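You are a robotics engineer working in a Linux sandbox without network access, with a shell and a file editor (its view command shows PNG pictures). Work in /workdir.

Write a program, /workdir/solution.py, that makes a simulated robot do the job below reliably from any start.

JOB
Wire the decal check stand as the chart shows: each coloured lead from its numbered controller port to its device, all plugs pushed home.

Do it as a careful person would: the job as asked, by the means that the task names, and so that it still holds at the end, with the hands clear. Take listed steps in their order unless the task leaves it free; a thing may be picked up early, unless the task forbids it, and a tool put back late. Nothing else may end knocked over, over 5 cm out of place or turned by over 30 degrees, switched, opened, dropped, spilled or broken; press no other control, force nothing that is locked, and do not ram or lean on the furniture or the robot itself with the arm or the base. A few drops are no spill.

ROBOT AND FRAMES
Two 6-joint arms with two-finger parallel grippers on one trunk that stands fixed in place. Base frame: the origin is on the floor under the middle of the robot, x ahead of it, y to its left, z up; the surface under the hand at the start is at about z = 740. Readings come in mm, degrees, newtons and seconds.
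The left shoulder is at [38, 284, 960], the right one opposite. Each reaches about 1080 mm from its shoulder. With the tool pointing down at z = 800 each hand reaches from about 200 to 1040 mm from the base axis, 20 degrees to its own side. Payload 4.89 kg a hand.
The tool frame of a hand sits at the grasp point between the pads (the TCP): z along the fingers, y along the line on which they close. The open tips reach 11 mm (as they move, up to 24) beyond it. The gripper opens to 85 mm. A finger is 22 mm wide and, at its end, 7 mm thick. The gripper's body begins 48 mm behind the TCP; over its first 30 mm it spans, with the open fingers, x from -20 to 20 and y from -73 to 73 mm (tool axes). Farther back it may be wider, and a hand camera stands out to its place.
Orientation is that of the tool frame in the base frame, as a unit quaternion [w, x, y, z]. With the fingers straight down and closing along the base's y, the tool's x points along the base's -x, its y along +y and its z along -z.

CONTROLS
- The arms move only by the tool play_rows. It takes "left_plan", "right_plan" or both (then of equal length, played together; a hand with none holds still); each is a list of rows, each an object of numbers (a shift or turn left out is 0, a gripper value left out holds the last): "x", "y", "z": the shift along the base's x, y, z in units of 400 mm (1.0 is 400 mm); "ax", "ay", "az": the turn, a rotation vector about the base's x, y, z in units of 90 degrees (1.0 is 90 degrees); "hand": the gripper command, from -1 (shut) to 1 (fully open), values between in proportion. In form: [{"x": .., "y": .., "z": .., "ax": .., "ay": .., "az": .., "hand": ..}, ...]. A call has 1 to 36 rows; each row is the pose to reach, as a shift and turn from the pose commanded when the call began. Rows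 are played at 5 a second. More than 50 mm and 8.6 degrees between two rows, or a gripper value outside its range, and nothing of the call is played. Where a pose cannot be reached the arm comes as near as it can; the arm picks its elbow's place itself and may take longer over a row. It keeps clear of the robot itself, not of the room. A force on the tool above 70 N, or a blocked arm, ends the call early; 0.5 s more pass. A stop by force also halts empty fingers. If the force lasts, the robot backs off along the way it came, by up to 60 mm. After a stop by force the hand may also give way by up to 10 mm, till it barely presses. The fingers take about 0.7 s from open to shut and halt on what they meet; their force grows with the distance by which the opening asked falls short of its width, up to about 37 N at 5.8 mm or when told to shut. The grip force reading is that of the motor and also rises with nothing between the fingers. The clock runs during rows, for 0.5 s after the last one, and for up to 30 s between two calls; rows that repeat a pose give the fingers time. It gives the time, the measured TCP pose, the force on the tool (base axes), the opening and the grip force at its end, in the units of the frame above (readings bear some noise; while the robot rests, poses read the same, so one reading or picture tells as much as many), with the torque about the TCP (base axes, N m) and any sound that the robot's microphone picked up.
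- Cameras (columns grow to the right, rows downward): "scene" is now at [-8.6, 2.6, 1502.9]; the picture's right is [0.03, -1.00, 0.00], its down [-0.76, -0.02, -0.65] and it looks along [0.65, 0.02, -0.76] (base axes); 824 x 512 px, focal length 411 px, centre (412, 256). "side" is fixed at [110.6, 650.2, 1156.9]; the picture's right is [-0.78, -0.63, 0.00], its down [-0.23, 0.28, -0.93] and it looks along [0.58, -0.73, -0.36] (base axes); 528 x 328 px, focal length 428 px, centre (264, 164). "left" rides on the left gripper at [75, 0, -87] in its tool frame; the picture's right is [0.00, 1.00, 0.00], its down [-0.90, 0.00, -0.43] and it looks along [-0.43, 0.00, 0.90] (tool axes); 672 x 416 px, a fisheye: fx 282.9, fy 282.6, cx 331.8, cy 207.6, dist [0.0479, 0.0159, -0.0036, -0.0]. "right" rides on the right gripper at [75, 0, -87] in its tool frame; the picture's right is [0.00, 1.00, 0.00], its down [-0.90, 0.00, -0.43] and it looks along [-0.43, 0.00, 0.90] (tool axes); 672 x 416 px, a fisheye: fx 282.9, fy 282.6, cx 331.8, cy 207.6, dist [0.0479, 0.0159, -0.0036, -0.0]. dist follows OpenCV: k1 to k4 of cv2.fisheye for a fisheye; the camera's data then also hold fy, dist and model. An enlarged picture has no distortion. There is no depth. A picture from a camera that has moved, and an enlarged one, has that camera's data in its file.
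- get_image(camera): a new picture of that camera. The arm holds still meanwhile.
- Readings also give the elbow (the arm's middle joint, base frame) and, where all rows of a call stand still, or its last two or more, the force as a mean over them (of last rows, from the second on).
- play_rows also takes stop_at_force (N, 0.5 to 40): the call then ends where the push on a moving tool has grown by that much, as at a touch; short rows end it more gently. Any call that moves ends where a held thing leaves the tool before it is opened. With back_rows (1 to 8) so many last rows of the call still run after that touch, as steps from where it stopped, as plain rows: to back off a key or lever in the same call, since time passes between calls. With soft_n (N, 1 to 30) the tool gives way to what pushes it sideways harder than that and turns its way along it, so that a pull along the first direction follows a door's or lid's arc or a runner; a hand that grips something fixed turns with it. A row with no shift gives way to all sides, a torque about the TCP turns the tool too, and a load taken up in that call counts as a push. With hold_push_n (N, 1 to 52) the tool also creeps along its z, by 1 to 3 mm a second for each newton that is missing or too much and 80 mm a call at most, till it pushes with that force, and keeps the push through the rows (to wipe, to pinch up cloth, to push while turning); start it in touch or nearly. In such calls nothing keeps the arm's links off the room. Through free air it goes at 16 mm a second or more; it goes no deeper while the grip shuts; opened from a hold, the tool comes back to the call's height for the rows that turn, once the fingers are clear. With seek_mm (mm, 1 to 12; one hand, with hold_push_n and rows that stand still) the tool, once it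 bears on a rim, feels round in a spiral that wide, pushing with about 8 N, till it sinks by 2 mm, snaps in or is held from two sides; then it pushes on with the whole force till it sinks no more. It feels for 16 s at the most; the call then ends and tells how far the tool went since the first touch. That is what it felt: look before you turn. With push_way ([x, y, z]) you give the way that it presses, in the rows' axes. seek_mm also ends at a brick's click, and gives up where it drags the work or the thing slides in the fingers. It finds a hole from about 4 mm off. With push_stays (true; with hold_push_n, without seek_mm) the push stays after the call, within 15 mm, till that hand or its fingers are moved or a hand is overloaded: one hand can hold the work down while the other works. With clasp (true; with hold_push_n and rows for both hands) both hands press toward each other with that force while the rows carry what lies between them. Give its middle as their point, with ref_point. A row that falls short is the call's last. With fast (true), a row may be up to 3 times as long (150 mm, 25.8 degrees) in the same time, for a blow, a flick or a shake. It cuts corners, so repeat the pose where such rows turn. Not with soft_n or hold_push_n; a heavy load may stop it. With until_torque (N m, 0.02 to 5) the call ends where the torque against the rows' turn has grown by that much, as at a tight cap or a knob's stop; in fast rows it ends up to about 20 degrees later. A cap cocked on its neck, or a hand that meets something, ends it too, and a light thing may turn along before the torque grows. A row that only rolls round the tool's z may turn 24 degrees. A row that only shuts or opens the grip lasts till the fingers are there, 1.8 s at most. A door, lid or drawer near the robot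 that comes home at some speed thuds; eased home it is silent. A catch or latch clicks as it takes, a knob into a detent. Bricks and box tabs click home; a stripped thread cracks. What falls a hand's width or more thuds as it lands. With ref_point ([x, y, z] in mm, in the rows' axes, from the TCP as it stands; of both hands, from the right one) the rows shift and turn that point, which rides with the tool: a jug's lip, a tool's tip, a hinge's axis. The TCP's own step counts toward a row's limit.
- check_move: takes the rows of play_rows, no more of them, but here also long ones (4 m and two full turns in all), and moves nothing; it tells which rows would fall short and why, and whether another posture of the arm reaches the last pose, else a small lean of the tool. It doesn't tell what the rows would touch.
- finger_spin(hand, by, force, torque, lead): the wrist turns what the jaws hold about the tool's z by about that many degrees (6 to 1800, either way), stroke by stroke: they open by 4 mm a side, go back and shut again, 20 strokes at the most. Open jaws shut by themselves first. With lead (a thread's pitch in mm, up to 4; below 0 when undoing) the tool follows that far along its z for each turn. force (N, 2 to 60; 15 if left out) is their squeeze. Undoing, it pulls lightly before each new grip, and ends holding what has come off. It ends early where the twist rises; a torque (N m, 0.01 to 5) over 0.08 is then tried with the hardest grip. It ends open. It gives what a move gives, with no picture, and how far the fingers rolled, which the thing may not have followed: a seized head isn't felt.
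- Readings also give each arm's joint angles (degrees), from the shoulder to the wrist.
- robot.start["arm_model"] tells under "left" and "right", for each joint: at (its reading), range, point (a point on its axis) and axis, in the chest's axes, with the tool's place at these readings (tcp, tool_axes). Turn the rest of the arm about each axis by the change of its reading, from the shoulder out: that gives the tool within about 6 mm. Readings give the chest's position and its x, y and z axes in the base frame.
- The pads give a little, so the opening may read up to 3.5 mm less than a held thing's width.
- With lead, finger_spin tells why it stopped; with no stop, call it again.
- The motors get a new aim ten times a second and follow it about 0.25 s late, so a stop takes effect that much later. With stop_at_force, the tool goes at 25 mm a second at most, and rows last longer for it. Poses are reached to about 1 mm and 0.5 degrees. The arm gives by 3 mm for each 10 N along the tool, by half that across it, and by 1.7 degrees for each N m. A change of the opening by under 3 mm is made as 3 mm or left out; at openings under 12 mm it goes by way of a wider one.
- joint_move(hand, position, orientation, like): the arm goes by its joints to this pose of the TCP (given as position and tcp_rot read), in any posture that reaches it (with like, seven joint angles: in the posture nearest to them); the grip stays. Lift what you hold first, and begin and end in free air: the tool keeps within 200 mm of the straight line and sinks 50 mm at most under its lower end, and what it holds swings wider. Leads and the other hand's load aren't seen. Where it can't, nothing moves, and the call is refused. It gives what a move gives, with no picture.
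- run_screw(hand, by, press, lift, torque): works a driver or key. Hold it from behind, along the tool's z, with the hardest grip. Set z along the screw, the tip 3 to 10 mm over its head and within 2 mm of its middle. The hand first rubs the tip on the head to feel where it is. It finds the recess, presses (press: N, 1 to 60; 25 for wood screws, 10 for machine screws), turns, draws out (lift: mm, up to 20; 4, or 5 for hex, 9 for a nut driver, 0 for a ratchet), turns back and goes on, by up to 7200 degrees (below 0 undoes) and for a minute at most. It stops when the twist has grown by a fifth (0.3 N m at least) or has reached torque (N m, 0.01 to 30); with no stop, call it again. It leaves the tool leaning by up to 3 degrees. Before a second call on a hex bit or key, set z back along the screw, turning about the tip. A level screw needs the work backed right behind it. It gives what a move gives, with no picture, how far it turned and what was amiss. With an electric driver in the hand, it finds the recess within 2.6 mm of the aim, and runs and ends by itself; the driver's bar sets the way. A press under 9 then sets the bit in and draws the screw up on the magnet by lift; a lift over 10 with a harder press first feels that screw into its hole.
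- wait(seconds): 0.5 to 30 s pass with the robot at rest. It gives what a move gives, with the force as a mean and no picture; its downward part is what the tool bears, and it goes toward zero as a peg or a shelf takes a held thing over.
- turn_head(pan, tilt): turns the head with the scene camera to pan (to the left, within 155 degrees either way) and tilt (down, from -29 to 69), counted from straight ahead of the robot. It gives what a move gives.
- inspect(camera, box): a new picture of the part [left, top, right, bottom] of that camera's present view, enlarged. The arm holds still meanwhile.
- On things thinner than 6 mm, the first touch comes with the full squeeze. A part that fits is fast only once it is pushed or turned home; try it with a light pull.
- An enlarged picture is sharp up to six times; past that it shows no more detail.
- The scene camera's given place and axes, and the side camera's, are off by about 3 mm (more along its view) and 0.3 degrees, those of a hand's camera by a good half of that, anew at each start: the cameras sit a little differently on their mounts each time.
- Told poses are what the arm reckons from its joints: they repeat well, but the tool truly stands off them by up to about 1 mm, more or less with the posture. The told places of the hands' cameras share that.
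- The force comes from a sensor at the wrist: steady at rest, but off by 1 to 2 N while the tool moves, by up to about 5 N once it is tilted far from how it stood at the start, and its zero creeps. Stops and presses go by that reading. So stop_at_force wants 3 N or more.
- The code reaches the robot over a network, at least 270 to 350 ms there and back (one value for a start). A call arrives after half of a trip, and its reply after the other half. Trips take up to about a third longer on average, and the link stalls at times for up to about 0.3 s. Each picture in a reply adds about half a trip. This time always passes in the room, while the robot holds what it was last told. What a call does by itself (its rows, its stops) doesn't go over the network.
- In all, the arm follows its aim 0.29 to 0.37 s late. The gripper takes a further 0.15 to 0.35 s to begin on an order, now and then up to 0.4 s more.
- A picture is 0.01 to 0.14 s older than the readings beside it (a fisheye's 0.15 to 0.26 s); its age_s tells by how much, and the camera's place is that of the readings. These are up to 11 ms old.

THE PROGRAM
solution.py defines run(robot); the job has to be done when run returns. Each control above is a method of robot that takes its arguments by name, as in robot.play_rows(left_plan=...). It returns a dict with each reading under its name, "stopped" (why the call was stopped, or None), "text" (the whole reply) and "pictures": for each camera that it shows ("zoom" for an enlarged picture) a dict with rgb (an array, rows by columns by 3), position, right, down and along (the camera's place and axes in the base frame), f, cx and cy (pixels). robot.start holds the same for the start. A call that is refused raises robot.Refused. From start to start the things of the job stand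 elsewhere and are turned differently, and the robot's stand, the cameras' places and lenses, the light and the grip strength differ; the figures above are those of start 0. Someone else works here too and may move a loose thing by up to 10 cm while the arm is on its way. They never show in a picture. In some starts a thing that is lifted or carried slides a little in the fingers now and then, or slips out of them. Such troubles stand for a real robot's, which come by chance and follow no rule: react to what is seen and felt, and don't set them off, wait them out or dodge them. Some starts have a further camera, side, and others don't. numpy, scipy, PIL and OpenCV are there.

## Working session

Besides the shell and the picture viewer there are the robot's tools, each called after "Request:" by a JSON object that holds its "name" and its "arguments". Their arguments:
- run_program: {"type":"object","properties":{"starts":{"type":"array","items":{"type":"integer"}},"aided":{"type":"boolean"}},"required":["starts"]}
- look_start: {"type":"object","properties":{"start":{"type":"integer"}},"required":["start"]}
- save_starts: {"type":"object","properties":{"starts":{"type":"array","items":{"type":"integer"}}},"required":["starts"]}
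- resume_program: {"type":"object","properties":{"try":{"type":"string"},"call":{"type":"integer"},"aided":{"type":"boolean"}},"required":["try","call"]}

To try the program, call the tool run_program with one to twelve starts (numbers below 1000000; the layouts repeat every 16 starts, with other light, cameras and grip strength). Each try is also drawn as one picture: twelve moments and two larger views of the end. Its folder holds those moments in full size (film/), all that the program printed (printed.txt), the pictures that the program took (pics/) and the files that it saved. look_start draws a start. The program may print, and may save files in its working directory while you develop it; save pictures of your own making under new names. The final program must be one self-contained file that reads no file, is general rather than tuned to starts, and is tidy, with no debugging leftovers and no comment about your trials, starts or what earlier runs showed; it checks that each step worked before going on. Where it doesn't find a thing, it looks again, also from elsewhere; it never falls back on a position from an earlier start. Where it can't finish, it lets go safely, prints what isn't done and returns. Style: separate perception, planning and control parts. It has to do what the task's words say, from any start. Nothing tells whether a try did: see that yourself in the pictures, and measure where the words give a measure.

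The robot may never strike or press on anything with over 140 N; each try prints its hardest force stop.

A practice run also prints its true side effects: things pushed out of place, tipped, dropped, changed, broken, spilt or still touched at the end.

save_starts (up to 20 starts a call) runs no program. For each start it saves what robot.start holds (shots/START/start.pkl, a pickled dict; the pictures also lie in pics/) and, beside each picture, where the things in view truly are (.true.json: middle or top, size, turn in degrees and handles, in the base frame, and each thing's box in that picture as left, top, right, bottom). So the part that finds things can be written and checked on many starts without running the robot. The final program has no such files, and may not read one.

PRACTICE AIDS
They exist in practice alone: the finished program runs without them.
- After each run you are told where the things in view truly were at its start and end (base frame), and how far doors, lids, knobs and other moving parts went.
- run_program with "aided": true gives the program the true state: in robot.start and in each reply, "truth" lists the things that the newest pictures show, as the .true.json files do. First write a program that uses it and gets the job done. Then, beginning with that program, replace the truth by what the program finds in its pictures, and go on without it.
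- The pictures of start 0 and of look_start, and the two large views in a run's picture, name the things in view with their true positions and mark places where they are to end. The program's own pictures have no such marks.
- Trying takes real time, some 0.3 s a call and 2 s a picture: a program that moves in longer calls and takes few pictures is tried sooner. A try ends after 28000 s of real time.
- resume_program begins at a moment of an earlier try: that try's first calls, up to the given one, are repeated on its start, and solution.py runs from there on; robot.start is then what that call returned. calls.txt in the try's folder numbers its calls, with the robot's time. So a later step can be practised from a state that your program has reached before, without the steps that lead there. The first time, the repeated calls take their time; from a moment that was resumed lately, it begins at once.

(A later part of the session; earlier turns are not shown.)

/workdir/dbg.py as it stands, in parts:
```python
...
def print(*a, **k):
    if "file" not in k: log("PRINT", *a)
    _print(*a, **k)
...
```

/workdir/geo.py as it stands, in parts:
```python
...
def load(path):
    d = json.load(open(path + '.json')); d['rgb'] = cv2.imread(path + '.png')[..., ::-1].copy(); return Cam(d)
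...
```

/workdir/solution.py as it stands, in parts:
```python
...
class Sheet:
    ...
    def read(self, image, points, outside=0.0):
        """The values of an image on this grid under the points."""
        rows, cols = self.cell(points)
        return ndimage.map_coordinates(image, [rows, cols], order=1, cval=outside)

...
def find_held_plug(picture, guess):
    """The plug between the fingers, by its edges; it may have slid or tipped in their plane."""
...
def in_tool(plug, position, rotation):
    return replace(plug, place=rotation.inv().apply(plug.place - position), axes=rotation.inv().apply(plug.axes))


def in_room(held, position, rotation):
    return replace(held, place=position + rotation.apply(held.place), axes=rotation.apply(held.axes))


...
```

```bash
cd /workdir && sed -n 1300,1780p solution.py
```

```text
    def call(self, name, **arguments):
        try:
            reply = getattr(self.robot, name)(**arguments)
        except self.robot.Refused as refusal:
            raise Setback(f"{name} was refused ({refusal})") from refusal
        self.readings.update(reply)
        return reply

    def measured(self, hand):
        quaternion = np.roll(self.readings[hand + "_tcp_rot"], -1)
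        return np.array(self.readings[hand + "_position"], float), Rotation.from_quat(quaternion)

    def opening(self, hand):
        return self.readings[hand + "_gripper_width"]

    def force(self, hand):
        return np.array(self.readings[hand + "_contact_force"], float)

    def holds(self, hand, width):
        return abs(self.opening(hand) - width) < 1.3

    def take_over(self, hand):
        """Go on from where the hand really is."""
        position, rotation = self.aims[hand] = self.measured(hand)
        yaw = self.poses[hand].yaw
        yaw += wrap(yaw_of(rotation.apply([0, 1, 0])) - 90 - yaw)
        self.poses[hand] = Pose(position, yaw, float(np.degrees(np.arcsin(rotation.apply([0, 0, 1]) @ heading(yaw)))))

    def play(self, paths, opening=None, **options):
        """Play equally long lists of poses, one for each hand named; gives the last reply."""
        length = len(next(iter(paths.values())))
        for first in range(0, length, MOST_ROWS):
            plans = {}
            for hand, path in paths.items():
                position, rotation = self.aims[hand]
                plans[hand + "_plan"] = rows = []
                for pose in path[first:first + MOST_ROWS]:
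                    values = np.r_[(pose.position - position) / 400,
                                   (pose.rotation * rotation.inv()).as_rotvec(degrees=True) / 90]
                    rows.append(dict(zip(("x", "y", "z", "ax", "ay", "az"), map(float, values))))
                    if opening is not None:
                        rows[-1]["hand"] = float(min(2 * opening / WIDE_OPEN - 1, 1))
            reply = self.call("play_rows", **plans, **options)
            for hand, path in paths.items():
                pose = self.poses[hand] = path[:first + MOST_ROWS][-1]
                self.aims[hand] = pose.position, pose.rotation
                if reply["stopped"] or "hold_push_n" in options:
                    self.take_over(hand)
            if reply["stopped"]:
                break
        return reply

    def path(self, hand, goals, step):
        path = [self.poses[hand]]
        for goal in goals:
            start = path[-1]
            count = 1 + int(max(np.linalg.norm(goal.position - start.position) / step,
                                np.hypot(goal.yaw - start.yaw, goal.lean - start.lean) / TURN_STEP))
            path += [start.towards(goal, k / count) for k in range(1, count + 1)]
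        return path[1:]

    def move(self, routes, opening=None, step=FREE_STEP, **options):
        """Take each hand through its list of poses; it is a setback if one doesn't arrive."""
        for tolerance in (2.5, 6.0):
            paths = {hand: self.path(hand, goals, step) for hand, goals in routes.items()}
            length = max(map(len, paths.values())) + 1
            reply = self.play({hand: path + path[-1:] * (length - len(path)) for hand, path in paths.items()},
                              opening, **options)
            if reply["stopped"]:
                raise Setback(reply["stopped"])
            routes = {hand: goals[-1:] for hand, goals in routes.items()
                      if np.linalg.norm(self.measured(hand)[0] - goals[-1].position) > tolerance}
            if not routes:
                return
            for hand in routes:
                self.take_over(hand)
        raise Setback("a hand fell short of its goal")

    def feel(self, hand, goals, force, step):
        """Move through poses till something holds the hand back; gives the way that is left."""
        self.play({hand: self.path(hand, goals, step) + goals[-1:]}, stop_at_force=force)
        return goals[-1].position - self.poses[hand].position

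    def set_fingers(self, hand, opening):
        self.play({hand: [self.poses[hand]] * 4}, opening)
        return self.opening(hand)

    def push(self, hand, way, force, **options):
        """Press along `way` and ease off again; tells whether a catch was heard."""
        reply = self.play({hand: [self.poses[hand]] * 10}, hold_push_n=force, push_way=list(map(float, way)), **options)
        if not reply["stopped"]:
            position, rotation = self.aims[hand]
            self.aims[hand] = position - GIVE * self.force(hand), rotation
            self.play({hand: [self.poses[hand]] * 3})
        return any(sound in reply["text"] for sound in ("snap", "click"))

    def look(self, camera, box=None):
        """A picture, or an enlarged part of it, with the camera's known error taken off."""
        if box is None:
            picture = Picture(self.call("get_image", camera=camera)["pictures"][camera])
        else:
            picture = Picture(self.call("inspect", camera=camera, box=box)["pictures"]["zoom"])
        error = self.camera_errors[camera]
        picture.position += self.measured(camera)[1].apply(error) if camera in HANDS else error
        return picture


# ---------------------------------------------------------------------------- the job

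PARKING = {"left": Pose(np.array([520.0, 560.0, 1120.0]), 0.0), "right": Pose(np.array([520.0, -580.0, 1120.0]), 0.0)}
HEAD_TURNS = ((-5, 47), (12, 42), (-22, 52))
TRAVEL_Z = 940.0            # of the TCP, over the stand's boxes and what stands near
HOVER = 85.0                # over a grasp, for the look at the plug
LIFT = 55.0                 # takes a carried plug over those that are plugged in
FIRST_PUSH, LAST_PUSH = 22.0, 28.0
MOST_SLIDE = 4.5            # of a plug's middle behind the TCP; with more, the fingers meet the panel first
NOSE_UP = 3.0               # a push dips the plug's nose by more than this
MOST_ROUNDS = 70


class Job:
    def __init__(self, robot):
        self.body = Body(robot)
        self.stand = None
        self.overview = None
        self.record = Record()

    # ---- getting to know the stand

    def zoom(self, origin, yaw, ahead, aside, heights):
        corners = block_corners(np.array([origin[0], origin[1], 0.0]), yaw, ahead, aside, heights)
        return self.body.look("scene", self.overview.box_round(corners))

    def read_stand(self):
        """Find the ports with the head, and from the chart the colour that each takes."""
        for pan, tilt in HEAD_TURNS:
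            self.body.call("turn_head", pan=pan, tilt=tilt)
            self.overview = self.body.look("scene")
            for near in find_controller(self.overview):
                zooms = [self.zoom(near, 0, (-80, 30), aside, (TABLE_Z, TABLE_Z + BOX_HEIGHT))
                         for aside in ((-170, 170), (130, 470), (-470, -130))]
                stand = find_stand(zooms, near)
                if stand is None:
                    continue
                chart = read_chart(self.zoom(stand.middle, stand.yaw, (140, 260), (-190, 190), (820, 1090)))
                if assign_colours(stand, chart, [read_label(stand, device, zooms) for device in stand.devices]):
                    return stand
        return None

    def survey_pose(self, side, gap):
        rotation = tool_rotation(self.stand.yaw, 30)
        camera = self.stand.at(gap, side, self.stand.middle[2] + 125)
        return Pose(camera - rotation.apply([75, 0, -87]), self.stand.yaw, 30)

    def survey(self):
        """Measure the ports with each hand's own camera, which is set true by its view of the fingers."""
        body, stand = self.body, self.stand
        views = {hand: [] for hand in HANDS}
        for left, right, gap in ((280, -70, 205), (70, -280, 205), (170, -170, 190), (330, -20, 190), (20, -330, 190)):
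            goals = {"left": self.survey_pose(left, gap), "right": self.survey_pose(right, gap)}
            body.move({hand: self.route(hand, goal) for hand, goal in goals.items()}, WIDE_OPEN)
            for hand in HANDS:
                views[hand].append((body.look(hand), *body.measured(hand)))
            if len(views["left"]) < 2:
                continue
            errors = {hand: camera_error(views[hand]) for hand in HANDS}
            places = {hand: locate_ports(stand, [picture.moved(rotation.apply(errors[hand]))
                                                 for picture, _, rotation in views[hand]]) for hand in HANDS}
            if all(found is not None for found in places.values()):
                break
        else:
            return False
        shift = np.mean(list(places.values()), axis=(0, 1)) - np.mean([port.place for port in stand.ports], axis=0)
        body.camera_errors = {**errors, "scene": shift}
        self.overview = self.overview.moved(shift)
        stand.middle = stand.middle + shift
        stand.yaw = yaw_of(np.mean([found[PORT_COUNT] - found[-1] for found in places.values()], axis=0)) - 90
        for index, port in enumerate(stand.ports):
            port.place = port.place + shift
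            port.seen_by = {hand: found[index] for hand, found in places.items()}
        return True

    # ---- moving about

    def route(self, hand, goal):
        """From where the hand is to a pose in free air, keeping high on the way."""
        start, high = self.body.poses[hand], []
        if np.linalg.norm((goal.position - start.position)[:2]) > 250 or min(start.position[2], goal.position[2]) < 820:
            high = [pose.at_height(TRAVEL_Z) for pose in (start, goal) if pose.position[2] < TRAVEL_Z]
        return [within_reach(hand, pose) for pose in (*high, goal)]

    def park(self, but=None):
        routes = {hand: self.route(hand, PARKING[hand]) for hand in HANDS
                  if hand != but and np.linalg.norm(self.body.poses[hand].position - PARKING[hand].position) > 5}
        if routes:
            self.body.move(routes)

    def hover(self, hand, place, yaw):
        """Hold the open hand over a place on the table, with the other one out of its way."""
        self.park(but=hand)
        pose = pose_of_tips(place + HOVER * UP, wrist_yaw(hand, place, yaw))
        self.body.move({hand: self.route(hand, pose)}, WIDE_OPEN)

    # ---- looking at the leads

    def view_table(self, camera):
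        """The table before the stand as the head sees it, or one half of it as a hand does."""
        stand, body = self.stand, self.body
        self.park()
        if camera == "scene":
            picture = self.zoom(stand.middle, stand.yaw, (-320, 0), (-520, 520), (TABLE_Z, TABLE_Z + BOX_HEIGHT))
        else:
            side = 200 if camera == "left" else -200
            body.move({camera: self.route(camera, Pose(stand.at(40, side, TABLE_Z + 330), stand.yaw, 0.0))}, WIDE_OPEN)
            corners = block_corners(stand.at(0, side, TABLE_Z), stand.yaw, (-330, 0), (-290, 290), (0,))
            picture = body.look(camera, body.look(camera).box_round(corners))
        stand.room = stand.room or measure_room(picture, stand)
        sheet = level_sheet(stand.at(0, 0, LYING_Z), stand.yaw, (-stand.room - 20, 10), (-560, 560), 1.0)
        return picture, TableView(picture, sheet, stand)

    def view_below(self, hand, place, yaw):
        """What lies round a place, as a hand sees it from right above."""
        self.hover(hand, place, yaw)
        return TableView(self.body.look(hand), level_sheet(place, yaw, (-135, 70), (-85, 85), 0.5), self.stand)

    def next_step(self):
        """Look the table over, from elsewhere if need be; gives the view and the best step, if there is one."""
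        stand = self.stand
        for camera in ("scene", *HANDS):
            picture, view = self.view_table(camera)
            if camera == "scene":
                row = TableView(picture, level_sheet(stand.middle, stand.yaw, (-90, 40), (-460, 460), 1.0), stand, -50)
                doubtful = [port for port in stand.ports
                            if port.done and row.match(stand.home(port), (0,), (8, 4)).score < 0.15]
                if not all([self.check_port(port) for port in doubtful]):
                    picture, view = self.view_table(camera)
            step = plan_step(view, self.record)
            if step is not None or all(port.done for port in stand.ports):
                break
        return view, step

    def close_look(self, hand, plug, others):
        """Find a plug again from right above it; gives its end and the obstacles round it, or None."""
        for _ in range(3):
            view = self.view_below(hand, plug.place, plug.yaw)
            plugs = [p for p in view.plugs(plug.colour, plug.kind) if p.score > 0.25]
            if not plugs:
                break
            seen = min(plugs, key=lambda p: np.linalg.norm(p.place - plug.place) - 40 * p.score)
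            if np.linalg.norm(seen.place - plug.place) < 15 and abs(wrap(seen.yaw - plug.yaw)) < 20:
                end, view.known = LooseEnd(seen, view.cord(seen, 100)), others
                return end, view.obstacles(end)
            plug = seen
        return None

    def look_at_grip(self, hand, held):
        """The held plug as it now sits between the fingers (tool axes)."""
        if not self.body.holds(hand, held.kind.width):
            raise Setback(f"the {held.colour} plug has left the fingers")
        picture = self.body.look(hand, self.body.grip_boxes[hand])
        frame = self.body.measured(hand)
        seen = in_tool(find_held_plug(picture, in_room(held, *frame)), *frame)
        return seen

    def check_port(self, port):
        """Look at a port from close by, and press its plug home if that sits badly; tells whether one is in."""
        stand, hand = self.stand, best_hand(self.stand.home(port).place)
        home, way = stand.home(port, hand), heading(stand.yaw)
        for pressed in (False, True):
            self.hover(hand, home.tail, stand.yaw)
            sheet = level_sheet(home.place, stand.yaw, (-70, 40), (-60, 60), 0.5)
            seen = TableView(self.body.look(hand), sheet, stand, -20).match(home, range(-6, 7), (12, 4))
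            stands_out, askew = (home.place - seen.place) @ way, abs(wrap(seen.yaw - stand.yaw))
            port.done = seen.score > 0.2
            if pressed or not port.done or stands_out < 0.9 and askew < 3.5:
                return port.done
            pose = pose_of_tips(home.place - (stands_out + 3) * way - 4 * UP, stand.yaw)
            self.grip(hand, Grasp(pose, port.kind.width + 9), port.kind.width)
            self.body.push(hand, way, LAST_PUSH)
            self.let_go(hand)

    # ---- handling plugs and cords

    def grip(self, hand, grasp, *widths):
        """Go down on a thing and shut the fingers; they have to stop on it, at one of its widths if any are given."""
        body = self.body
        pose = replace(grasp.pose, yaw=wrist_yaw(hand, grasp.pose.position, grasp.pose.yaw))
        body.move({hand: [within_reach(hand, pose.shifted(60 * UP)), pose.shifted(36 * UP)]}, grasp.opening, step=12)
        if all(body.feel(hand, [pose], 4, pace)[2] < -3 for pace in (4, 1.5)):
            raise Setback("something lies in the fingers' way")
        before, reached = body.force(hand), body.set_fingers(hand, 0)
        if np.linalg.norm(body.force(hand) - before) > 5.5:
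            raise Setback("the fingers have caught something that holds fast")
        if reached < min(grasp.opening, 1) or (widths and not any(body.holds(hand, width) for width in widths)):
            raise Setback(f"the fingers stopped at {reached} mm, which is not what they were to take")

    def let_go(self, hand, height=45.0):
        """Open the fingers and raise them gently; a cord that has caught on them is given slack."""
        body = self.body
        body.set_fingers(hand, body.opening(hand) + 10)
        start = body.poses[hand]
        for more in (10, 20, 30):
            if np.linalg.norm(body.feel(hand, [within_reach(hand, start.shifted(height * UP))], 5, 15)) < 4:
                return
            pull = body.force(hand) * [1, 1, 0]
            start = start.shifted(more * pull / (np.linalg.norm(pull) + 1))
            body.feel(hand, [start.shifted(15 * UP)], 5, 15)
            body.set_fingers(hand, body.opening(hand) + more)
        raise Setback("something hangs on the fingers")

    def lift_over(self, hand, goal, force, lift=LIFT):
        """Bring a held plug to a pose, over the other plugs and clear of the stand; a snag stops it."""
        body, stand = self.body, self.stand
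        backed = [pose.shifted(-max(60 - stand.gap(pose.position), 0) * heading(stand.yaw))
                  for pose in (body.poses[hand], goal)]
        high = [within_reach(hand, pose.at_height(LYING_Z + FINGER_REACH + lift)) for pose in backed]
        body.move({hand: [*high, goal]}, step=CARRY_STEP, stop_at_force=force)

    def lay_down(self, hand, pose, lift, force=5):
        """Lay a held plug at a pose or, if something holds it back on the way, where it has got to."""
        try:
            self.lift_over(hand, pose.shifted(min(lift, 25) * UP), force, lift)
        except Setback:
            self.body.feel(hand, [self.body.poses[hand].at_height(pose.position[2])], 4, 4)
            raise
        self.body.feel(hand, [pose], 4, 4)

    def insert(self, hand, held, port):
        """Push a plug home: it has to snap in or be seen all the way in."""
        body, stand, way, mouth = self.body, self.stand, heading(self.stand.yaw), port.seen_by[hand]
        for seek in (4, 7):
            held = self.look_at_grip(hand, held)
            aim = before = aim_plug(held, mouth - 2.5 * way, stand.yaw, NOSE_UP)
            if abs(aim.rotation.apply(held.axes[0])[2]) > 0.15 or held.place[0] > MOST_SLIDE:
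                raise Setback(f"the {held.colour} plug has tipped or slid in the fingers")
            heard = False
            for force, options in ((FIRST_PUSH, {"seek_mm": seek}), (LAST_PUSH, {})):
                body.move({hand: [aim]}, step=5)
                heard |= body.push(hand, way, force, **options)
                held = self.look_at_grip(hand, held)
                tip = in_room(held, *body.measured(hand)).tip
                depth = (tip - mouth) @ way
                if depth > held.kind.nose - (2.5 if heard else 0.2) and (heard or force == LAST_PUSH):
                    return
                if depth < 2:
                    break
                aim = aim_plug(held, tip, stand.yaw)
            body.move({hand: [body.poses[hand].shifted(-(max(depth, 0) + 6) * way), before.shifted(-5 * way)]}, step=5)
        raise Setback(f"the {held.colour} plug didn't go into {port.name}")

    def plug_in(self, hand, plug, port):
        """Carry a gripped plug to its port and push it home; if that fails, it is laid back."""
        body, stand = self.body, self.stand
        taken_at = body.poses[hand]
        held = in_tool(plug, *body.measured(hand))
        held = replace(held, place=held.place * [1, 0, 1], axes=tool_rotation(0, LEAN).as_matrix())
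        try:
            self.lift_over(hand, aim_plug(held, port.seen_by[hand] - 8 * heading(stand.yaw), stand.yaw),
                           min(5 + self.record.setbacks[port], 9))
            self.insert(hand, held, port)
        except Setback:
            if body.opening(hand) > 6:
                carried = np.linalg.norm((body.poses[hand].position - taken_at.position)[:2])
                self.lay_down(hand, taken_at, min(carried + 5, LIFT), 10)
            raise
        port.done = True
        self.let_go(hand)

    def lay_aside(self, hand, plug, place):
        """Move a gripped plug to another place on the table, keeping it low."""
        way = (place - plug.place) * [1, 1, 0]
        self.lay_down(hand, self.body.poses[hand].shifted(way), min(np.linalg.norm(way) / 4 + 5, LIFT))
        self.let_go(hand)

    def stretch(self, hand, pose):
        """Pull a gripped plug's cord straight, gently, and let go just above the table, where it is free to roll."""
        body, back = self.body, -heading(pose.yaw)
        self.lay_down(hand, pose.shifted(110 * back), LIFT)
        body.feel(hand, [pose], 4, 4)
        body.feel(hand, [body.poses[hand].shifted(30 * back)], 4, 4)
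        self.let_go(hand)

    def slide(self, shift, colour):
        """Take a plug or its cord and draw it along the table, as far as it goes easily."""
        body, grasp = self.body, shift.grasp
        place, yaw = grasp.pose.position - FINGER_REACH * UP, grasp.pose.yaw
        hand = best_hand(place, place + shift.way)
        if grasp.cord_index:
            offset = self.view_below(hand, place + CORD_WIDTH / 2 * UP, yaw).beside(colour, place, yaw)
            grasp = replace(grasp, pose=grasp.pose.shifted(offset * heading(yaw + 90)))
        elif body.poses[hand].position[2] > TRAVEL_Z:
            self.hover(hand, place, yaw)
        self.grip(hand, grasp)
        start = body.poses[hand].shifted((5 if grasp.cord_index else 1.5) * UP)
        raised = [start.shifted(part * shift.way + shift.lift * UP) for part in (0.3, 0.85)]
        short_by = body.feel(hand, [start, *raised, start.shifted(shift.way)], 4, 4)
        if np.linalg.norm(short_by) > 4:
            stopped = body.poses[hand]
            back = stopped.towards(start, min(0.3, 30 / (np.linalg.norm(stopped.position - start.position) + 1)))
            body.feel(hand, [back.at_height(start.position[2])], 4, 4)
        self.let_go(hand, 150)

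    def take_step(self, view, step):
        """Take a plug to its port or its resting place, or first slide it or its lead free."""
        stand, record, end, port = self.stand, self.record, step.end, step.port
        if step.draw is not None:
            record.draws[port.colour] += 1
            return self.slide(step.draw, port.colour)
        setbacks, shifts_made = record.setbacks[port], record.shifts[port]
        hand = best_hand(end.plug.place, stand.home(port).place if step.rest is None else step.rest)
        wide = view.obstacles(end)
        record.rests[port] += step.rest is not None
        found = self.close_look(hand, end.plug, view.known) if end.plug.score else None
        if found is None and end.plug.score and setbacks <= shifts_made:
            raise Setback(f"the {port.colour} plug is not where it was")
        end, near = found or (end, wide)
        plug, grasp = end.plug, plan_grasp(stand, near, end.plug)
        balked, overdue = setbacks > shifts_made + 1, shifts_made > 2 * setbacks + 2
        if found and (grasp.free and not balked or overdue):
            self.grip(hand, grasp, plug.kind.width, BODY_HEIGHT)
            if not self.body.holds(hand, plug.kind.width):
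                self.stretch(hand, plan_stretch(stand, wide, hand, end, setbacks))
                raise Setback(f"the {port.colour} plug stood on its edge")
            return self.plug_in(hand, plug, port) if step.rest is None else self.lay_aside(hand, plug, step.rest)
        shift = plan_shift(stand, near, wide, end, shifts_made)
        if shift is None:
            raise Setback(f"there is no place to take the {port.colour} lead by")
        record.shifts[port] += 1
        return self.slide(shift, port.colour)

    # ---- the whole job

    def get_clear(self):
        """After a setback: let go of all that is held, and raise the hands."""
        for hand in HANDS:
            self.body.take_over(hand)
            if self.body.poses[hand].position[2] < LYING_Z + FINGER_REACH + (LIFT + HOVER) / 2:
                with suppress(Setback):
                    self.let_go(hand, 150)

    def wire(self):
        """Plug in one loose end after the other, till a last look at every port finds nothing amiss."""
        ports = sorted(self.stand.ports, key=lambda port: self.stand.side(port.place))
        for _ in range(MOST_ROUNDS):
            step = None
            try:
                if all(port.done for port in ports):
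                    for port in ports:
                        self.check_port(port)
                view, step = self.next_step()
                if step is None:
                    return
                self.take_step(view, step)
            except Setback as trouble:
                print(f"Trying again: {trouble}.")
                if step is not None:
                    self.record.setbacks[step.port] += 1
                self.get_clear()

    def work(self):
        try:
            self.park()
            self.stand = self.read_stand()
            if self.stand is None or not self.survey():
                raise Setback("the stand's ports or its chart could not be made out")
            self.wire()
            missing = [f"{port.colour} at {port.name}" for port in self.stand.ports if not port.done]
            print("Not done: " + ", ".join(missing) + "." if missing else "All leads are plugged in.")
        except Setback as trouble:
            print(f"No lead is plugged in: {trouble}.")
        with suppress(Setback):
            self.park()


def run(robot):
    Job(robot).work()
```

```bash
cd /workdir && grep -n -A4 "seen = in_tool(find_held_plug" src/f_job.py && python3 - <<'E'
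import re
p='/workdir/src/f_job.py'
s=open(p).read()
a=s.index("        seen = in_tool(find_held_plug")
b=s.index("        return seen\n",a)+len("        return seen\n")
s=s[:a]+"        return in_tool(find_held_plug(picture, in_room(held, *frame)), *frame)\n"+s[b:]
open(p,'w').write(s)
E
python3 mk.py final && python3 - <<'E'
import ast,re,collections
s=open('/workdir/solution.py').read()
t=ast.parse(s)
words=collections.Counter(re.findall(r'[A-Za-z_]\w*',s))
names=set()
for n in ast.walk(t):
    if isinstance(n,(ast.FunctionDef,ast.ClassDef)): names.add(n.name)
    if isinstance(n,ast.Name) and isinstance(n.ctx,ast.Store): names.add(n.id)
    if isinstance(n,ast.alias): names.add(n.asname or n.name)
print('single use:',[n for n in names if words[n]<2])
for f in ast.walk(t):
    if isinstance(f,ast.FunctionDef):
        st={n.id for n in ast.walk(f) if isinstance(n,ast.Name) and isinstance(n.ctx,ast.Store)}|{a.arg for a in f.args.args}
        ld={n.id for n in ast.walk(f) if isinstance(n,ast.Name) and isinstance(n.ctx,ast.Load)}
        u=st-ld-{'_','self'}
        if u: print(f.name,u)
print('blank runs',len(re.findall(r'\n{4,}',s)),'open(' in s,'truth' in s, max(map(len,s.split('\n'))))
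E
cp solution.py final_v8.py; md5sum solution.py
```

```text
158:        seen = in_tool(find_held_plug(picture, in_room(held, *frame)), *frame)
159-        log("held", seen.place - held.place, round(seen.score, 2),
160-            round(float(np.degrees(np.arcsin(seen.axes[0] @ held.axes[2]))), 1))
161-        return seen
162-
single use: []
blank runs 0 False False 120
a387d25e483be92c1a89c3fba6c734e9  solution.py
```

Request:
{"name": "run_program", "arguments": {"starts": [404,405,410,411,413,414,415,400,402,407]}}

```text
start 404: the program ran to its end; ended at 875 s after 298 calls; force stops 0; side effects: none; picture: runs/031_start404/film.png
truly, at the start (base frame, mm): yellow lead middle [670.0, 65.0, 744.0]; yellow plug middle [806.0, 86.0, 747.0], turned -92.0 degrees; yellow plug middle [796.0, 35.0, 747.0], turned -90.0 degrees; white lead middle [694.0, 361.0, 743.0]; white plug middle [823.0, 338.0, 747.0], turned -111.0 degrees; white plug middle [805.0, 291.0, 747.0], turned -111.0 degrees; blue lead middle [633.0, 82.0, 745.0]; blue plug middle [710.0, 176.0, 747.0], turned -60.0 degrees; blue plug middle [762.0, 137.0, 747.0], turned -64.0 degrees; orange lead middle [699.0, -390.0, 743.0]; orange plug middle [809.0, -319.0, 747.0], turned -68.0 degrees; orange plug middle [828.0, -366.0, 747.0], turned -68.0 degrees; green lead middle [697.0, -133.0, 743.0]; green plug middle [812.0, -66.0, 747.0], turned -70.0 degrees; green plug middle [829.0, -113.0, 747.0], turned -70.0 degrees; red lead middle [692.0, -258.0, 743.0]
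truly, at the end (base frame, mm): yellow lead middle [766.0, 225.0, 756.0]; yellow plug middle [871.0, 365.0, 770.0], turned -90.0 degrees; yellow plug middle [871.0, 80.0, 770.0], turned -90.0 degrees; white lead middle [760.0, 133.0, 755.0]; white plug middle [869.0, 269.0, 770.0], turned -88.0 degrees; white plug middle [869.0, 0.0, 770.0], turned -91.0 degrees; blue lead middle [745.0, 120.0, 751.0]; blue plug middle [869.0, 175.0, 770.0], turned -90.0 degrees; blue plug middle [869.0, 40.0, 770.0], turned -92.0 degrees; orange lead middle [747.0, -129.0, 755.0]; orange plug middle [869.0, -41.0, 770.0], turned -89.0 degrees; orange plug middle [869.0, -215.0, 771.0], turned -90.0 degrees; green lead middle [754.0, -195.0, 754.0]; green plug middle [871.0, -80.0, 770.0], turned -90.0 degrees; green plug middle [871.0, -310.0, 770.0], turned -90.0 degrees; red lead middle [765.0, -262.0, 754.0]
All leads are plugged in.

start 405: the program ran to its end; ended at 858 s after 276 calls; force stops 0; side effects: none; picture: runs/031_start405/film.png
truly, at the start (base frame, mm): yellow lead middle [635.0, -47.0, 744.0]; yellow plug middle [747.0, 8.0, 747.0], turned -83.0 degrees; yellow plug middle [775.0, -37.0, 747.0], turned -76.0 degrees; white lead middle [573.0, 148.0, 742.0]; white plug middle [699.0, 184.0, 747.0], turned -85.0 degrees; white plug middle [704.0, 134.0, 747.0], turned -85.0 degrees; blue lead middle [688.0, 221.0, 746.0]; blue plug middle [811.0, 176.0, 747.0], turned -127.0 degrees; blue plug middle [781.0, 136.0, 747.0], turned -127.0 degrees; orange lead middle [709.0, -371.0, 743.0]; orange plug middle [836.0, -403.0, 747.0], turned -115.0 degrees; orange plug middle [815.0, -448.0, 747.0], turned -115.0 degrees; green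 lead middle [653.0, -97.0, 744.0]; green plug middle [785.0, -128.0, 747.0], turned -115.0 degrees; green plug middle [759.0, -172.0, 747.0], turned -106.0 degrees; red lead middle [636.0, -268.0, 743.0]
truly, at the end (base frame, mm): yellow lead middle [766.0, 175.0, 755.0]; yellow plug middle [872.0, 315.0, 770.0], turned -90.0 degrees; yellow plug middle [871.0, 30.0, 770.0], turned -90.0 degrees; white lead middle [760.0, 82.0, 758.0]; white plug middle [869.0, 219.0, 770.0], turned -89.0 degrees; white plug middle [868.0, -50.0, 771.0], turned -92.0 degrees; blue lead middle [745.0, 59.0, 753.0]; blue plug middle [869.0, 125.0, 770.0], turned -90.0 degrees; blue plug middle [869.0, -10.0, 770.0], turned -91.0 degrees; orange lead middle [753.0, -201.0, 755.0]; orange plug middle [869.0, -90.0, 770.0], turned -89.0 degrees; orange plug middle [869.0, -265.0, 770.0], turned -90.0 degrees; green lead middle [754.0, -237.0, 755.0]; green plug middle [871.0, -130.0, 770.0], turned -90.0 degrees; green plug middle [871.0, -360.0, 770.0], turned -90.0 degrees; red lead middle [765.0, -312.0, 754.0]
All leads are plugged in.

start 410: the program ran to its end; ended at 767 s after 263 calls; force stops 0; side effects: none; picture: runs/031_start410/film.png
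truly, at the start (base frame, mm): yellow lead middle [604.0, -34.0, 743.0]; yellow plug middle [735.0, -9.0, 747.0], turned -90.0 degrees; yellow plug middle [735.0, -59.0, 747.0], turned -90.0 degrees; white lead middle [514.0, 307.0, 743.0]; white plug middle [645.0, 298.0, 747.0], turned -105.0 degrees; white plug middle [632.0, 250.0, 747.0], turned -105.0 degrees; blue lead middle [565.0, 141.0, 743.0]; blue plug middle [695.0, 154.0, 747.0], turned -95.0 degrees; blue plug middle [691.0, 105.0, 747.0], turned -95.0 degrees; orange lead middle [476.0, -411.0, 742.0]; orange plug middle [573.0, -323.0, 747.0], turned -59.0 degrees; orange plug middle [599.0, -366.0, 747.0], turned -59.0 degrees; green lead middle [525.0, -126.0, 743.0]; green plug middle [647.0, -72.0, 747.0], turned -77.0 degrees; green plug middle [658.0, -121.0, 747.0], turned -77.0 degrees; red lead middle [611.0, -221.0, 743.0]
truly, at the end (base frame, mm): yellow lead middle [665.0, 172.0, 754.0]; yellow plug middle [772.0, 315.0, 770.0], turned -90.0 degrees; yellow plug middle [771.0, 30.0, 770.0], turned -90.0 degrees; white lead middle [660.0, 84.0, 756.0]; white plug middle [769.0, 219.0, 769.0], turned -89.0 degrees; white plug middle [769.0, -50.0, 770.0], turned -90.0 degrees; blue lead middle [644.0, 61.0, 751.0]; blue plug middle [769.0, 125.0, 770.0], turned -91.0 degrees; blue plug middle [769.0, -10.0, 770.0], turned -91.0 degrees; orange lead middle [647.0, -176.0, 754.0]; orange plug middle [769.0, -90.0, 770.0], turned -90.0 degrees; orange plug middle [769.0, -265.0, 770.0], turned -90.0 degrees; green lead middle [654.0, -246.0, 754.0]; green plug middle [771.0, -130.0, 770.0], turned -90.0 degrees; green plug middle [771.0, -360.0, 770.0], turned -90.0 degrees; red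 lead middle [665.0, -312.0, 754.0]
All leads are plugged in.

start 411: the program ran to its end; ended at 833 s after 296 calls; force stops 0; side effects: none; picture: runs/031_start411/film.png
truly, at the start (base frame, mm): yellow lead middle [596.0, -102.0, 743.0]; yellow plug middle [729.0, -91.0, 747.0], turned -96.0 degrees; yellow plug middle [724.0, -141.0, 747.0], turned -96.0 degrees; white lead middle [651.0, 201.0, 743.0]; white plug middle [781.0, 214.0, 747.0], turned -95.0 degrees; white plug middle [777.0, 164.0, 747.0], turned -95.0 degrees; blue lead middle [652.0, 97.0, 743.0]; blue plug middle [773.0, 48.0, 747.0], turned -123.0 degrees; blue plug middle [746.0, 6.0, 747.0], turned -123.0 degrees; orange lead middle [653.0, -547.0, 743.0]; orange plug middle [744.0, -452.0, 747.0], turned -55.0 degrees; orange plug middle [773.0, -493.0, 747.0], turned -55.0 degrees; green lead middle [643.0, -249.0, 743.0]; green plug middle [775.0, -234.0, 747.0], turned -94.0 degrees; green plug middle [771.0, -284.0, 747.0], turned -94.0 degrees; red lead middle [595.0, -311.0, 743.0]
truly, at the end (base frame, mm): yellow lead middle [715.0, 72.0, 755.0]; yellow plug middle [822.0, 215.0, 770.0], turned -90.0 degrees; yellow plug middle [821.0, -70.0, 770.0], turned -90.0 degrees; white lead middle [711.0, -18.0, 755.0]; white plug middle [819.0, 119.0, 770.0], turned -89.0 degrees; white plug middle [819.0, -150.0, 770.0], turned -90.0 degrees; blue lead middle [695.0, -35.0, 752.0]; blue plug middle [819.0, 25.0, 770.0], turned -90.0 degrees; blue plug middle [819.0, -110.0, 770.0], turned -90.0 degrees; orange lead middle [697.0, -277.0, 754.0]; orange plug middle [819.0, -190.0, 770.0], turned -90.0 degrees; orange plug middle [819.0, -365.0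, 770.0], turned -90.0 degrees; green lead middle [704.0, -345.0, 753.0]; green plug middle [821.0, -230.0, 770.0], turned -90.0 degrees; green plug middle [821.0, -460.0, 770.0], turned -90.0 degrees; red lead middle [715.0, -411.0, 753.0]
All leads are plugged in.

start 413: the program ran to its end; ended at 996 s after 351 calls; force stops 0; side effects: none; picture: runs/031_start413/film.png
truly, at the start (base frame, mm): yellow lead middle [620.0, -68.0, 743.0]; yellow plug middle [748.0, -105.0, 747.0], turned -117.0 degrees; yellow plug middle [725.0, -149.0, 747.0], turned -117.0 degrees; white lead middle [558.0, 89.0, 743.0]; white plug middle [677.0, 143.0, 747.0], turned -76.0 degrees; white plug middle [689.0, 95.0, 747.0], turned -76.0 degrees; blue lead middle [548.0, -73.0, 743.0]; blue plug middle [677.0, -47.0, 747.0], turned -90.0 degrees; blue plug middle [676.0, -97.0, 747.0], turned -87.0 degrees; orange lead middle [631.0, -540.0, 743.0]; orange plug middle [732.0, -456.0, 747.0], turned -62.0 degrees; orange plug middle [756.0, -501.0, 747.0], turned -62.0 degrees; green lead middle [649.0, -275.0, 743.0]; green plug middle [765.0, -209.0, 747.0], turned -71.0 degrees; green plug middle [781.0, -256.0, 747.0], turned -71.0 degrees; red lead middle [606.0, -366.0, 743.0]
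truly, at the end (base frame, mm): yellow lead middle [717.0, 77.0, 755.0]; yellow plug middle [821.0, 215.0, 770.0], turned -90.0 degrees; yellow plug middle [821.0, -70.0, 770.0], turned -90.0 degrees; white lead middle [711.0, -16.0, 755.0]; white plug middle [819.0, 120.0, 770.0], turned -90.0 degrees; white plug middle [819.0, -150.0, 770.0], turned -90.0 degrees; blue lead middle [695.0, -32.0, 751.0]; blue plug middle [819.0, 25.0, 770.0], turned -91.0 degrees; blue plug middle [819.0, -110.0, 770.0], turned -90.0 degrees; orange lead middle [697.0, -277.0, 754.0]; orange plug middle [819.0, -190.0, 770.0], turned -90.0 degrees; orange plug middle [819.0, -365.0, 770.0], turned -90.0 degrees; green lead middle [704.0, -345.0, 754.0]; green plug middle [821.0, -230.0, 770.0], turned -90.0 degrees; green plug middle [821.0, -460.0, 770.0], turned -90.0 degrees; red lead middle [715.0, -411.0, 753.0]
All leads are plugged in.

start 414: the program ran to its end; ended at 902 s after 300 calls; force stops 0; side effects: none; picture: runs/031_start414/film.png
truly, at the start (base frame, mm): yellow lead middle [635.0, 57.0, 743.0]; yellow plug middle [764.0, 25.0, 747.0], turned -115.0 degrees; yellow plug middle [743.0, -21.0, 747.0], turned -115.0 degrees; white lead middle [676.0, 210.0, 743.0]; white plug middle [779.0, 290.0, 747.0], turned -65.0 degrees; white plug middle [803.0, 247.0, 747.0], turned -63.0 degrees; blue lead middle [607.0, 176.0, 744.0]; blue plug middle [737.0, 171.0, 747.0], turned -102.0 degrees; blue plug middle [727.0, 123.0, 747.0], turned -102.0 degrees; orange lead middle [642.0, -249.0, 743.0]; orange plug middle [764.0, -298.0, 747.0], turned -123.0 degrees; orange plug middle [736.0, -340.0, 747.0], turned -123.0 degrees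; green lead middle [695.0, -64.0, 746.0]; green plug middle [828.0, -39.0, 747.0], turned -99.0 degrees; green plug middle [821.0, -88.0, 747.0], turned -99.0 degrees; red lead middle [565.0, -123.0, 741.0]
truly, at the end (base frame, mm): yellow lead middle [765.0, 222.0, 755.0]; yellow plug middle [871.0, 365.0, 770.0], turned -90.0 degrees; yellow plug middle [871.0, 80.0, 770.0], turned -90.0 degrees; white lead middle [761.0, 135.0, 755.0]; white plug middle [869.0, 270.0, 770.0], turned -90.0 degrees; white plug middle [869.0, 1.0, 770.0], turned -92.0 degrees; blue lead middle [745.0, 115.0, 752.0]; blue plug middle [869.0, 175.0, 770.0], turned -90.0 degrees; blue plug middle [869.0, 40.0, 770.0], turned -92.0 degrees; orange lead middle [747.0, -126.0, 754.0]; orange plug middle [869.0, -40.0, 770.0], turned -90.0 degrees; orange plug middle [869.0, -215.0, 770.0], turned -90.0 degrees; green lead middle [754.0, -202.0, 754.0]; green plug middle [871.0, -80.0, 770.0], turned -90.0 degrees; green plug middle [871.0, -310.0, 770.0], turned -90.0 degrees; red lead middle [764.0, -260.0, 757.0]
All leads are plugged in.

start 415: the program ran to its end; ended at 1031 s after 336 calls; force stops 0; side effects: none; picture: runs/031_start415/film.png
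truly, at the start (base frame, mm): yellow lead middle [388.0, 28.0, 743.0]; yellow plug middle [516.0, -16.0, 747.0], turned -120.0 degrees; yellow plug middle [486.0, -58.0, 747.0], turned -118.0 degrees; white lead middle [333.0, 145.0, 743.0]; white plug middle [449.0, 206.0, 747.0], turned -73.0 degrees; white plug middle [463.0, 158.0, 747.0], turned -73.0 degrees; blue lead middle [325.0, 24.0, 744.0]; blue plug middle [430.0, 102.0, 747.0], turned -65.0 degrees; blue plug middle [452.0, 57.0, 747.0], turned -65.0 degrees; orange lead middle [324.0, -480.0, 743.0]; orange plug middle [430.0, -402.0, 747.0], turned -65.0 degrees; orange plug middle [451.0, -448.0, 747.0], turned -65.0 degrees; green lead middle [339.0, -192.0, 743.0]; green plug middle [465.0, -146.0, 747.0], turned -81.0 degrees; green plug middle [473.0, -195.0, 747.0], turned -81.0 degrees; red lead middle [416.0, -244.0, 743.0]
truly, at the end (base frame, mm): yellow lead middle [465.0, 123.0, 755.0]; yellow plug middle [571.0, 265.0, 770.0], turned -90.0 degrees; yellow plug middle [571.0, -20.0, 770.0], turned -90.0 degrees; white lead middle [461.0, 34.0, 755.0]; white plug middle [569.0, 170.0, 770.0], turned -89.0 degrees; white plug middle [569.0, -100.0, 770.0], turned -91.0 degrees; blue lead middle [444.0, 11.0, 752.0]; blue plug middle [569.0, 75.0, 770.0], turned -90.0 degrees; blue plug middle [569.0, -60.0, 770.0], turned -90.0 degrees; orange lead middle [447.0, -226.0, 754.0]; orange plug middle [569.0, -140.0, 770.0], turned -90.0 degrees; orange plug middle [569.0, -315.0, 770.0], turned -90.0 degrees; green lead middle [454.0, -296.0, 754.0]; green plug middle [571.0, -180.0, 770.0], turned -90.0 degrees; green plug middle [571.0, -410.0, 770.0], turned -90.0 degrees; red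 lead middle [466.0, -368.0, 754.0]
Trying again: the fingers stopped at 3.1 mm, which is not what they were to take.
All leads are plugged in.

start 400: the program ran to its end; ended at 1079 s after 356 calls; force stops 0; side effects: none; picture: runs/031_start400/film.png
truly, at the start (base frame, mm): yellow lead middle [592.0, 38.0, 747.0]; yellow plug middle [706.0, 6.0, 748.0], turned 84.0 degrees; yellow plug middle [718.0, -19.0, 747.0], turned 62.0 degrees; white lead middle [573.0, 343.0, 743.0]; white plug middle [699.0, 309.0, 747.0], turned -116.0 degrees; white plug middle [677.0, 264.0, 747.0], turned -116.0 degrees; blue lead middle [554.0, 45.0, 743.0]; blue plug middle [672.0, 107.0, 747.0], turned -70.0 degrees; blue plug middle [679.0, 65.0, 747.0], turned -72.0 degrees; orange lead middle [546.0, -325.0, 744.0]; orange plug middle [672.0, -339.0, 747.0], turned -105.0 degrees; orange plug middle [665.0, -388.0, 747.0], turned -107.0 degrees; green lead middle [584.0, -217.0, 743.0]; green plug middle [700.0, -150.0, 747.0], turned -70.0 degrees; green plug middle [716.0, -197.0, 747.0], turned -71.0 degrees; red lead middle [499.0, -252.0, 744.0]
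truly, at the end (base frame, mm): yellow lead middle [703.0, 173.0, 756.0]; yellow plug middle [772.0, 315.0, 770.0], turned -90.0 degrees; yellow plug middle [771.0, 30.0, 770.0], turned -90.0 degrees; white lead middle [661.0, 84.0, 756.0]; white plug middle [769.0, 220.0, 770.0], turned -90.0 degrees; white plug middle [769.0, -50.0, 770.0], turned -90.0 degrees; blue lead middle [644.0, 56.0, 752.0]; blue plug middle [769.0, 125.0, 770.0], turned -89.0 degrees; blue plug middle [769.0, -10.0, 770.0], turned -90.0 degrees; orange lead middle [647.0, -178.0, 754.0]; orange plug middle [769.0, -91.0, 771.0], turned -89.0 degrees; orange plug middle [769.0, -265.0, 770.0], turned -90.0 degrees; green lead middle [682.0, -250.0, 758.0]; green plug middle [771.0, -360.0, 770.0], turned -90.0 degrees; green plug middle [771.0, -130.0, 770.0], turned -90.0 degrees; red lead middle [665.0, -312.0, 753.0]
Trying again: something lies in the fingers' way.
All leads are plugged in.

start 402: the program ran to its end; ended at 747 s after 252 calls; force stops 0; side effects: none; picture: runs/031_start402/film.png
truly, at the start (base frame, mm): yellow lead middle [652.0, -111.0, 743.0]; yellow plug middle [781.0, -77.0, 747.0], turned -86.0 degrees; yellow plug middle [784.0, -127.0, 747.0], turned -86.0 degrees; white lead middle [559.0, 104.0, 740.0]; white plug middle [687.0, 130.0, 747.0], turned -89.0 degrees; white plug middle [688.0, 80.0, 747.0], turned -89.0 degrees; blue lead middle [673.0, 4.0, 743.0]; blue plug middle [795.0, 51.0, 747.0], turned -80.0 degrees; blue plug middle [804.0, 2.0, 747.0], turned -80.0 degrees; orange lead middle [643.0, -556.0, 743.0]; orange plug middle [733.0, -460.0, 747.0], turned -54.0 degrees; orange plug middle [762.0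, -501.0, 747.0], turned -54.0 degrees; green lead middle [682.0, -263.0, 743.0]; green plug middle [816.0, -255.0, 747.0], turned -97.0 degrees; green plug middle [809.0, -304.0, 747.0], turned -97.0 degrees; red lead middle [657.0, -437.0, 743.0]
truly, at the end (base frame, mm): yellow lead middle [765.0, 72.0, 756.0]; yellow plug middle [871.0, 215.0, 770.0], turned -90.0 degrees; yellow plug middle [871.0, -70.0, 770.0], turned -90.0 degrees; white lead middle [761.0, -18.0, 756.0]; white plug middle [869.0, 119.0, 770.0], turned -88.0 degrees; white plug middle [869.0, -150.0, 770.0], turned -90.0 degrees; blue lead middle [745.0, -34.0, 752.0]; blue plug middle [869.0, 25.0, 770.0], turned -90.0 degrees; blue plug middle [869.0, -110.0, 770.0], turned -91.0 degrees; orange lead middle [747.0, -277.0, 754.0]; orange plug middle [869.0, -190.0, 770.0], turned -90.0 degrees; orange plug middle [869.0, -365.0, 771.0], turned -90.0 degrees; green lead middle [754.0, -345.0, 752.0]; green plug middle [871.0, -230.0, 770.0], turned -90.0 degrees; green plug middle [871.0, -460.0, 770.0], turned -90.0 degrees; red lead middle [765.0, -412.0, 757.0]
All leads are plugged in.

start 407: the program ran to its end; ended at 763 s after 274 calls; force stops 0; side effects: none; picture: runs/031_start407/film.png
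truly, at the start (base frame, mm): yellow lead middle [610.0, -46.0, 743.0]; yellow plug middle [736.0, -3.0, 747.0], turned -82.0 degrees; yellow plug middle [743.0, -53.0, 747.0], turned -82.0 degrees; white lead middle [633.0, 256.0, 743.0]; white plug middle [743.0, 327.0, 747.0], turned -68.0 degrees; white plug middle [762.0, 280.0, 747.0], turned -68.0 degrees; blue lead middle [657.0, 111.0, 743.0]; blue plug middle [767.0, 183.0, 747.0], turned -68.0 degrees; blue plug middle [786.0, 136.0, 747.0], turned -68.0 degrees; orange lead middle [593.0, -423.0, 743.0]; orange plug middle [692.0, -337.0, 747.0], turned -60.0 degrees; orange plug middle [717.0, -380.0, 747.0], turned -60.0 degrees; green lead middle [662.0, -205.0, 743.0]; green plug middle [751.0, -105.0, 747.0], turned -53.0 degrees; green plug middle [781.0, -145.0, 747.0], turned -53.0 degrees; red lead middle [631.0, -320.0, 743.0]
truly, at the end (base frame, mm): yellow lead middle [715.0, 172.0, 756.0]; yellow plug middle [821.0, 315.0, 770.0], turned -90.0 degrees; yellow plug middle [821.0, 30.0, 770.0], turned -90.0 degrees; white lead middle [711.0, 84.0, 755.0]; white plug middle [819.0, 220.0, 770.0], turned -90.0 degrees; white plug middle [819.0, -50.0, 770.0], turned -91.0 degrees; blue lead middle [695.0, 66.0, 752.0]; blue plug middle [819.0, 125.0, 770.0], turned -90.0 degrees; blue plug middle [819.0, -10.0, 770.0], turned -90.0 degrees; orange lead middle [697.0, -177.0, 755.0]; orange plug middle [819.0, -90.0, 770.0], turned -89.0 degrees; orange plug middle [819.0, -265.0, 771.0], turned -90.0 degrees; green lead middle [704.0, -245.0, 754.0]; green plug middle [821.0, -130.0, 770.0], turned -90.0 degrees; green plug middle [821.0, -360.0, 770.0], turned -90.0 degrees; red lead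 middle [715.0, -311.0, 755.0]
All leads are plugged in.
```

```bash
cd /workdir && cat ends.py; ls runs/031_start405 runs/031_start405/film; ls runs/031_start405/pics | tail -32
```

```text
from dev import *
import sys,glob
# last picture of the film, and last head view of each run
out=[]
for d in sys.argv[1:]:
    r=Run(d); st=r.stand
    n=[m[0] for m in r.meta if m[1]['camera']=='scene'][-1]
    P=r.pic(n); sh=M.level_sheet(st.at(0,0,747),st.yaw,(-360,40),(-490,490),1.0)
    im=P.sample(sh.points())[::-1,::-1,::-1]; im=np.clip(im*170/np.median(im[im>0]),0,255).astype(np.uint8).copy()
    cv2.putText(im,'%s:%d'%(d[9:],n),(3,385),0,1.2,(255,0,255),2); out.append(im)
sheet(out,'v/a.png',660,3)
runs/031_start405:
calls.txt
film
film.png
pics
printed.txt
solution.py

runs/031_start405/film:
00_0s.png
01_29s.png
02_62s.png
03_96s.png
04_133s.png
05_183s.png
06_251s.png
07_333s.png
08_429s.png
09_542s.png
10_713s.png
11_858s.png
281_left.json
281_left.png
287_zoom.json
287_zoom.png
290_zoom.json
290_zoom.png
295_right.json
295_right.png
297_right.json
297_right.png
299_right.json
299_right.png
301_right.json
301_right.png
303_right.json
303_right.png
305_right.json
305_right.png
307_right.json
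307_right.png
309_right.json
309_right.png
313_left.json
313_left.png
315_left.json
315_left.png
317_left.json
317_left.png
319_left.json
319_left.png
321_zoom.json
321_zoom.png
```

View /workdir/runs/031_start405/film.png

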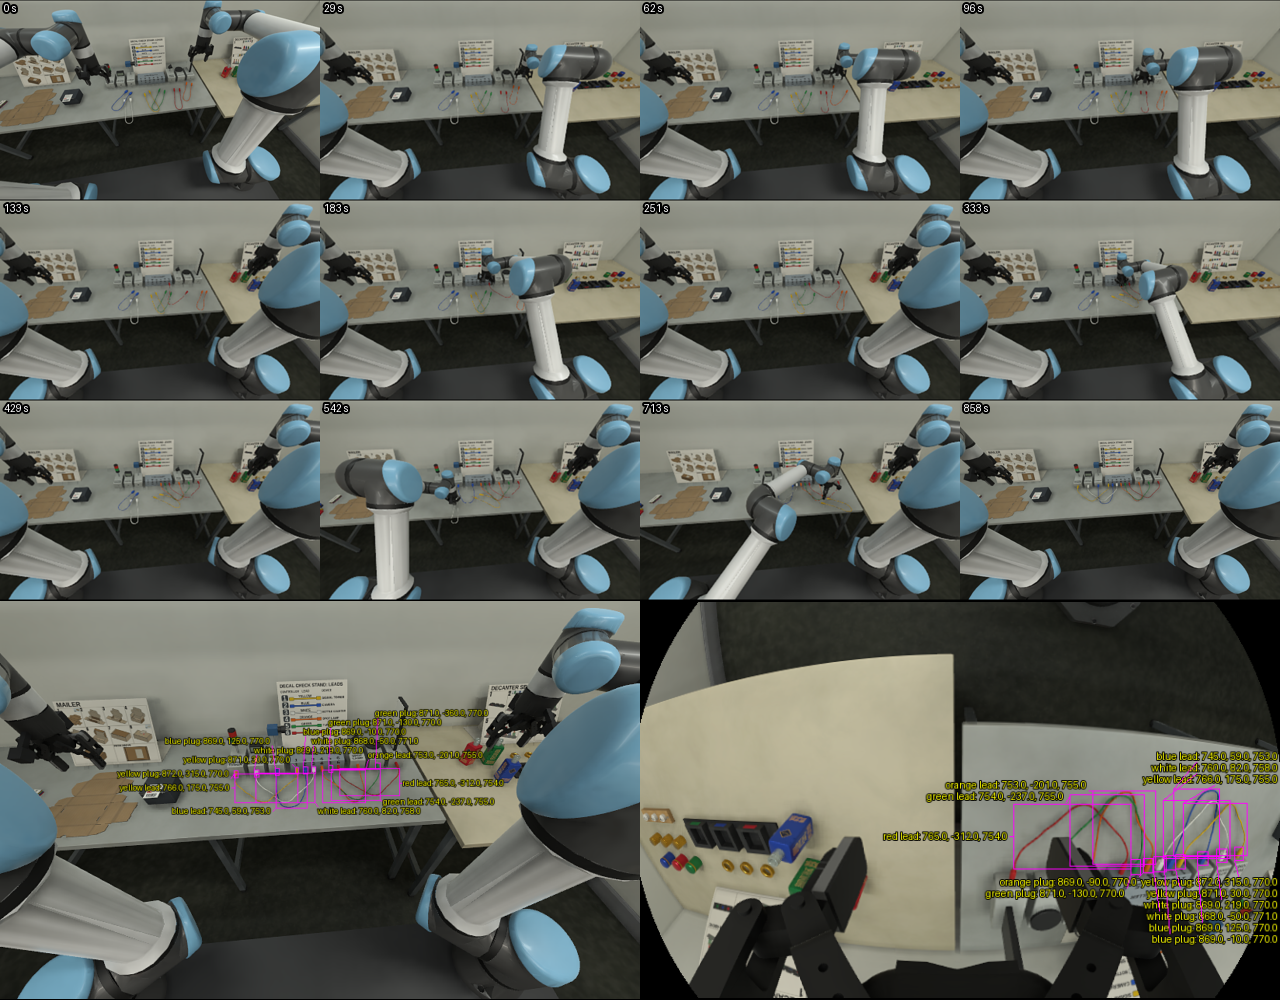

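```bash
cd /workdir && cat > endsheet.py <<'E'
import glob,sys,json,cv2,numpy as np,os
import importlib.util
sp=importlib.util.spec_from_file_location('M','/workdir/final_v8.py');M=importlib.util.module_from_spec(sp);sys.modules['M']=M;sp.loader.exec_module(M)
def pic(p):
    d=json.load(open(p[:-4]+'.json')); d=d.get('camera_data',d) if isinstance(d.get('camera_data'),dict) else d
    d['rgb']=cv2.imread(p)[...,::-1]; return d
runs=sorted(glob.glob('runs/'+sys.argv[1]+'_start*'))
print(json.load(open(sorted(glob.glob(runs[0]+'/pics/*.json'))[-2])))
out=[]
for r in runs:
    p=sorted(glob.glob(r+'/pics/*_zoom.png'))[-1]
    im=cv2.imread(p); im=cv2.resize(im,(800,int(800*im.shape[0]/im.shape[1])))
    im=np.clip(im*150./np.median(im),0,255).astype(np.uint8)
    c=np.zeros((300,800,3),np.uint8); c[:min(300,len(im))]=im[:300]
    cv2.putText(c,r[-3:],(3,290),0,1,(255,0,255),2); out.append(c)
if len(out)%2: out.append(np.zeros_like(out[0]))
cv2.imwrite('v/a.png',np.vstack([np.hstack(out[i:i+2]) for i in range(0,len(out),2)]))
E
python3 endsheet.py 031
```

```text
{'position': [663.1, 313.8, 960.3], 'right': [0.0038, 1.0, -0.0013], 'down': [0.8749, -0.0027, 0.4843], 'along': [0.4843, -0.0031, -0.8749], 'f': 282.9, 'cx': 331.8, 'cy': 207.6, 'fy': 282.6, 'dist': [0.0479, 0.0159, -0.0036, -0.0], 'model': 'fisheye', 'age_s': 0.191}
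```

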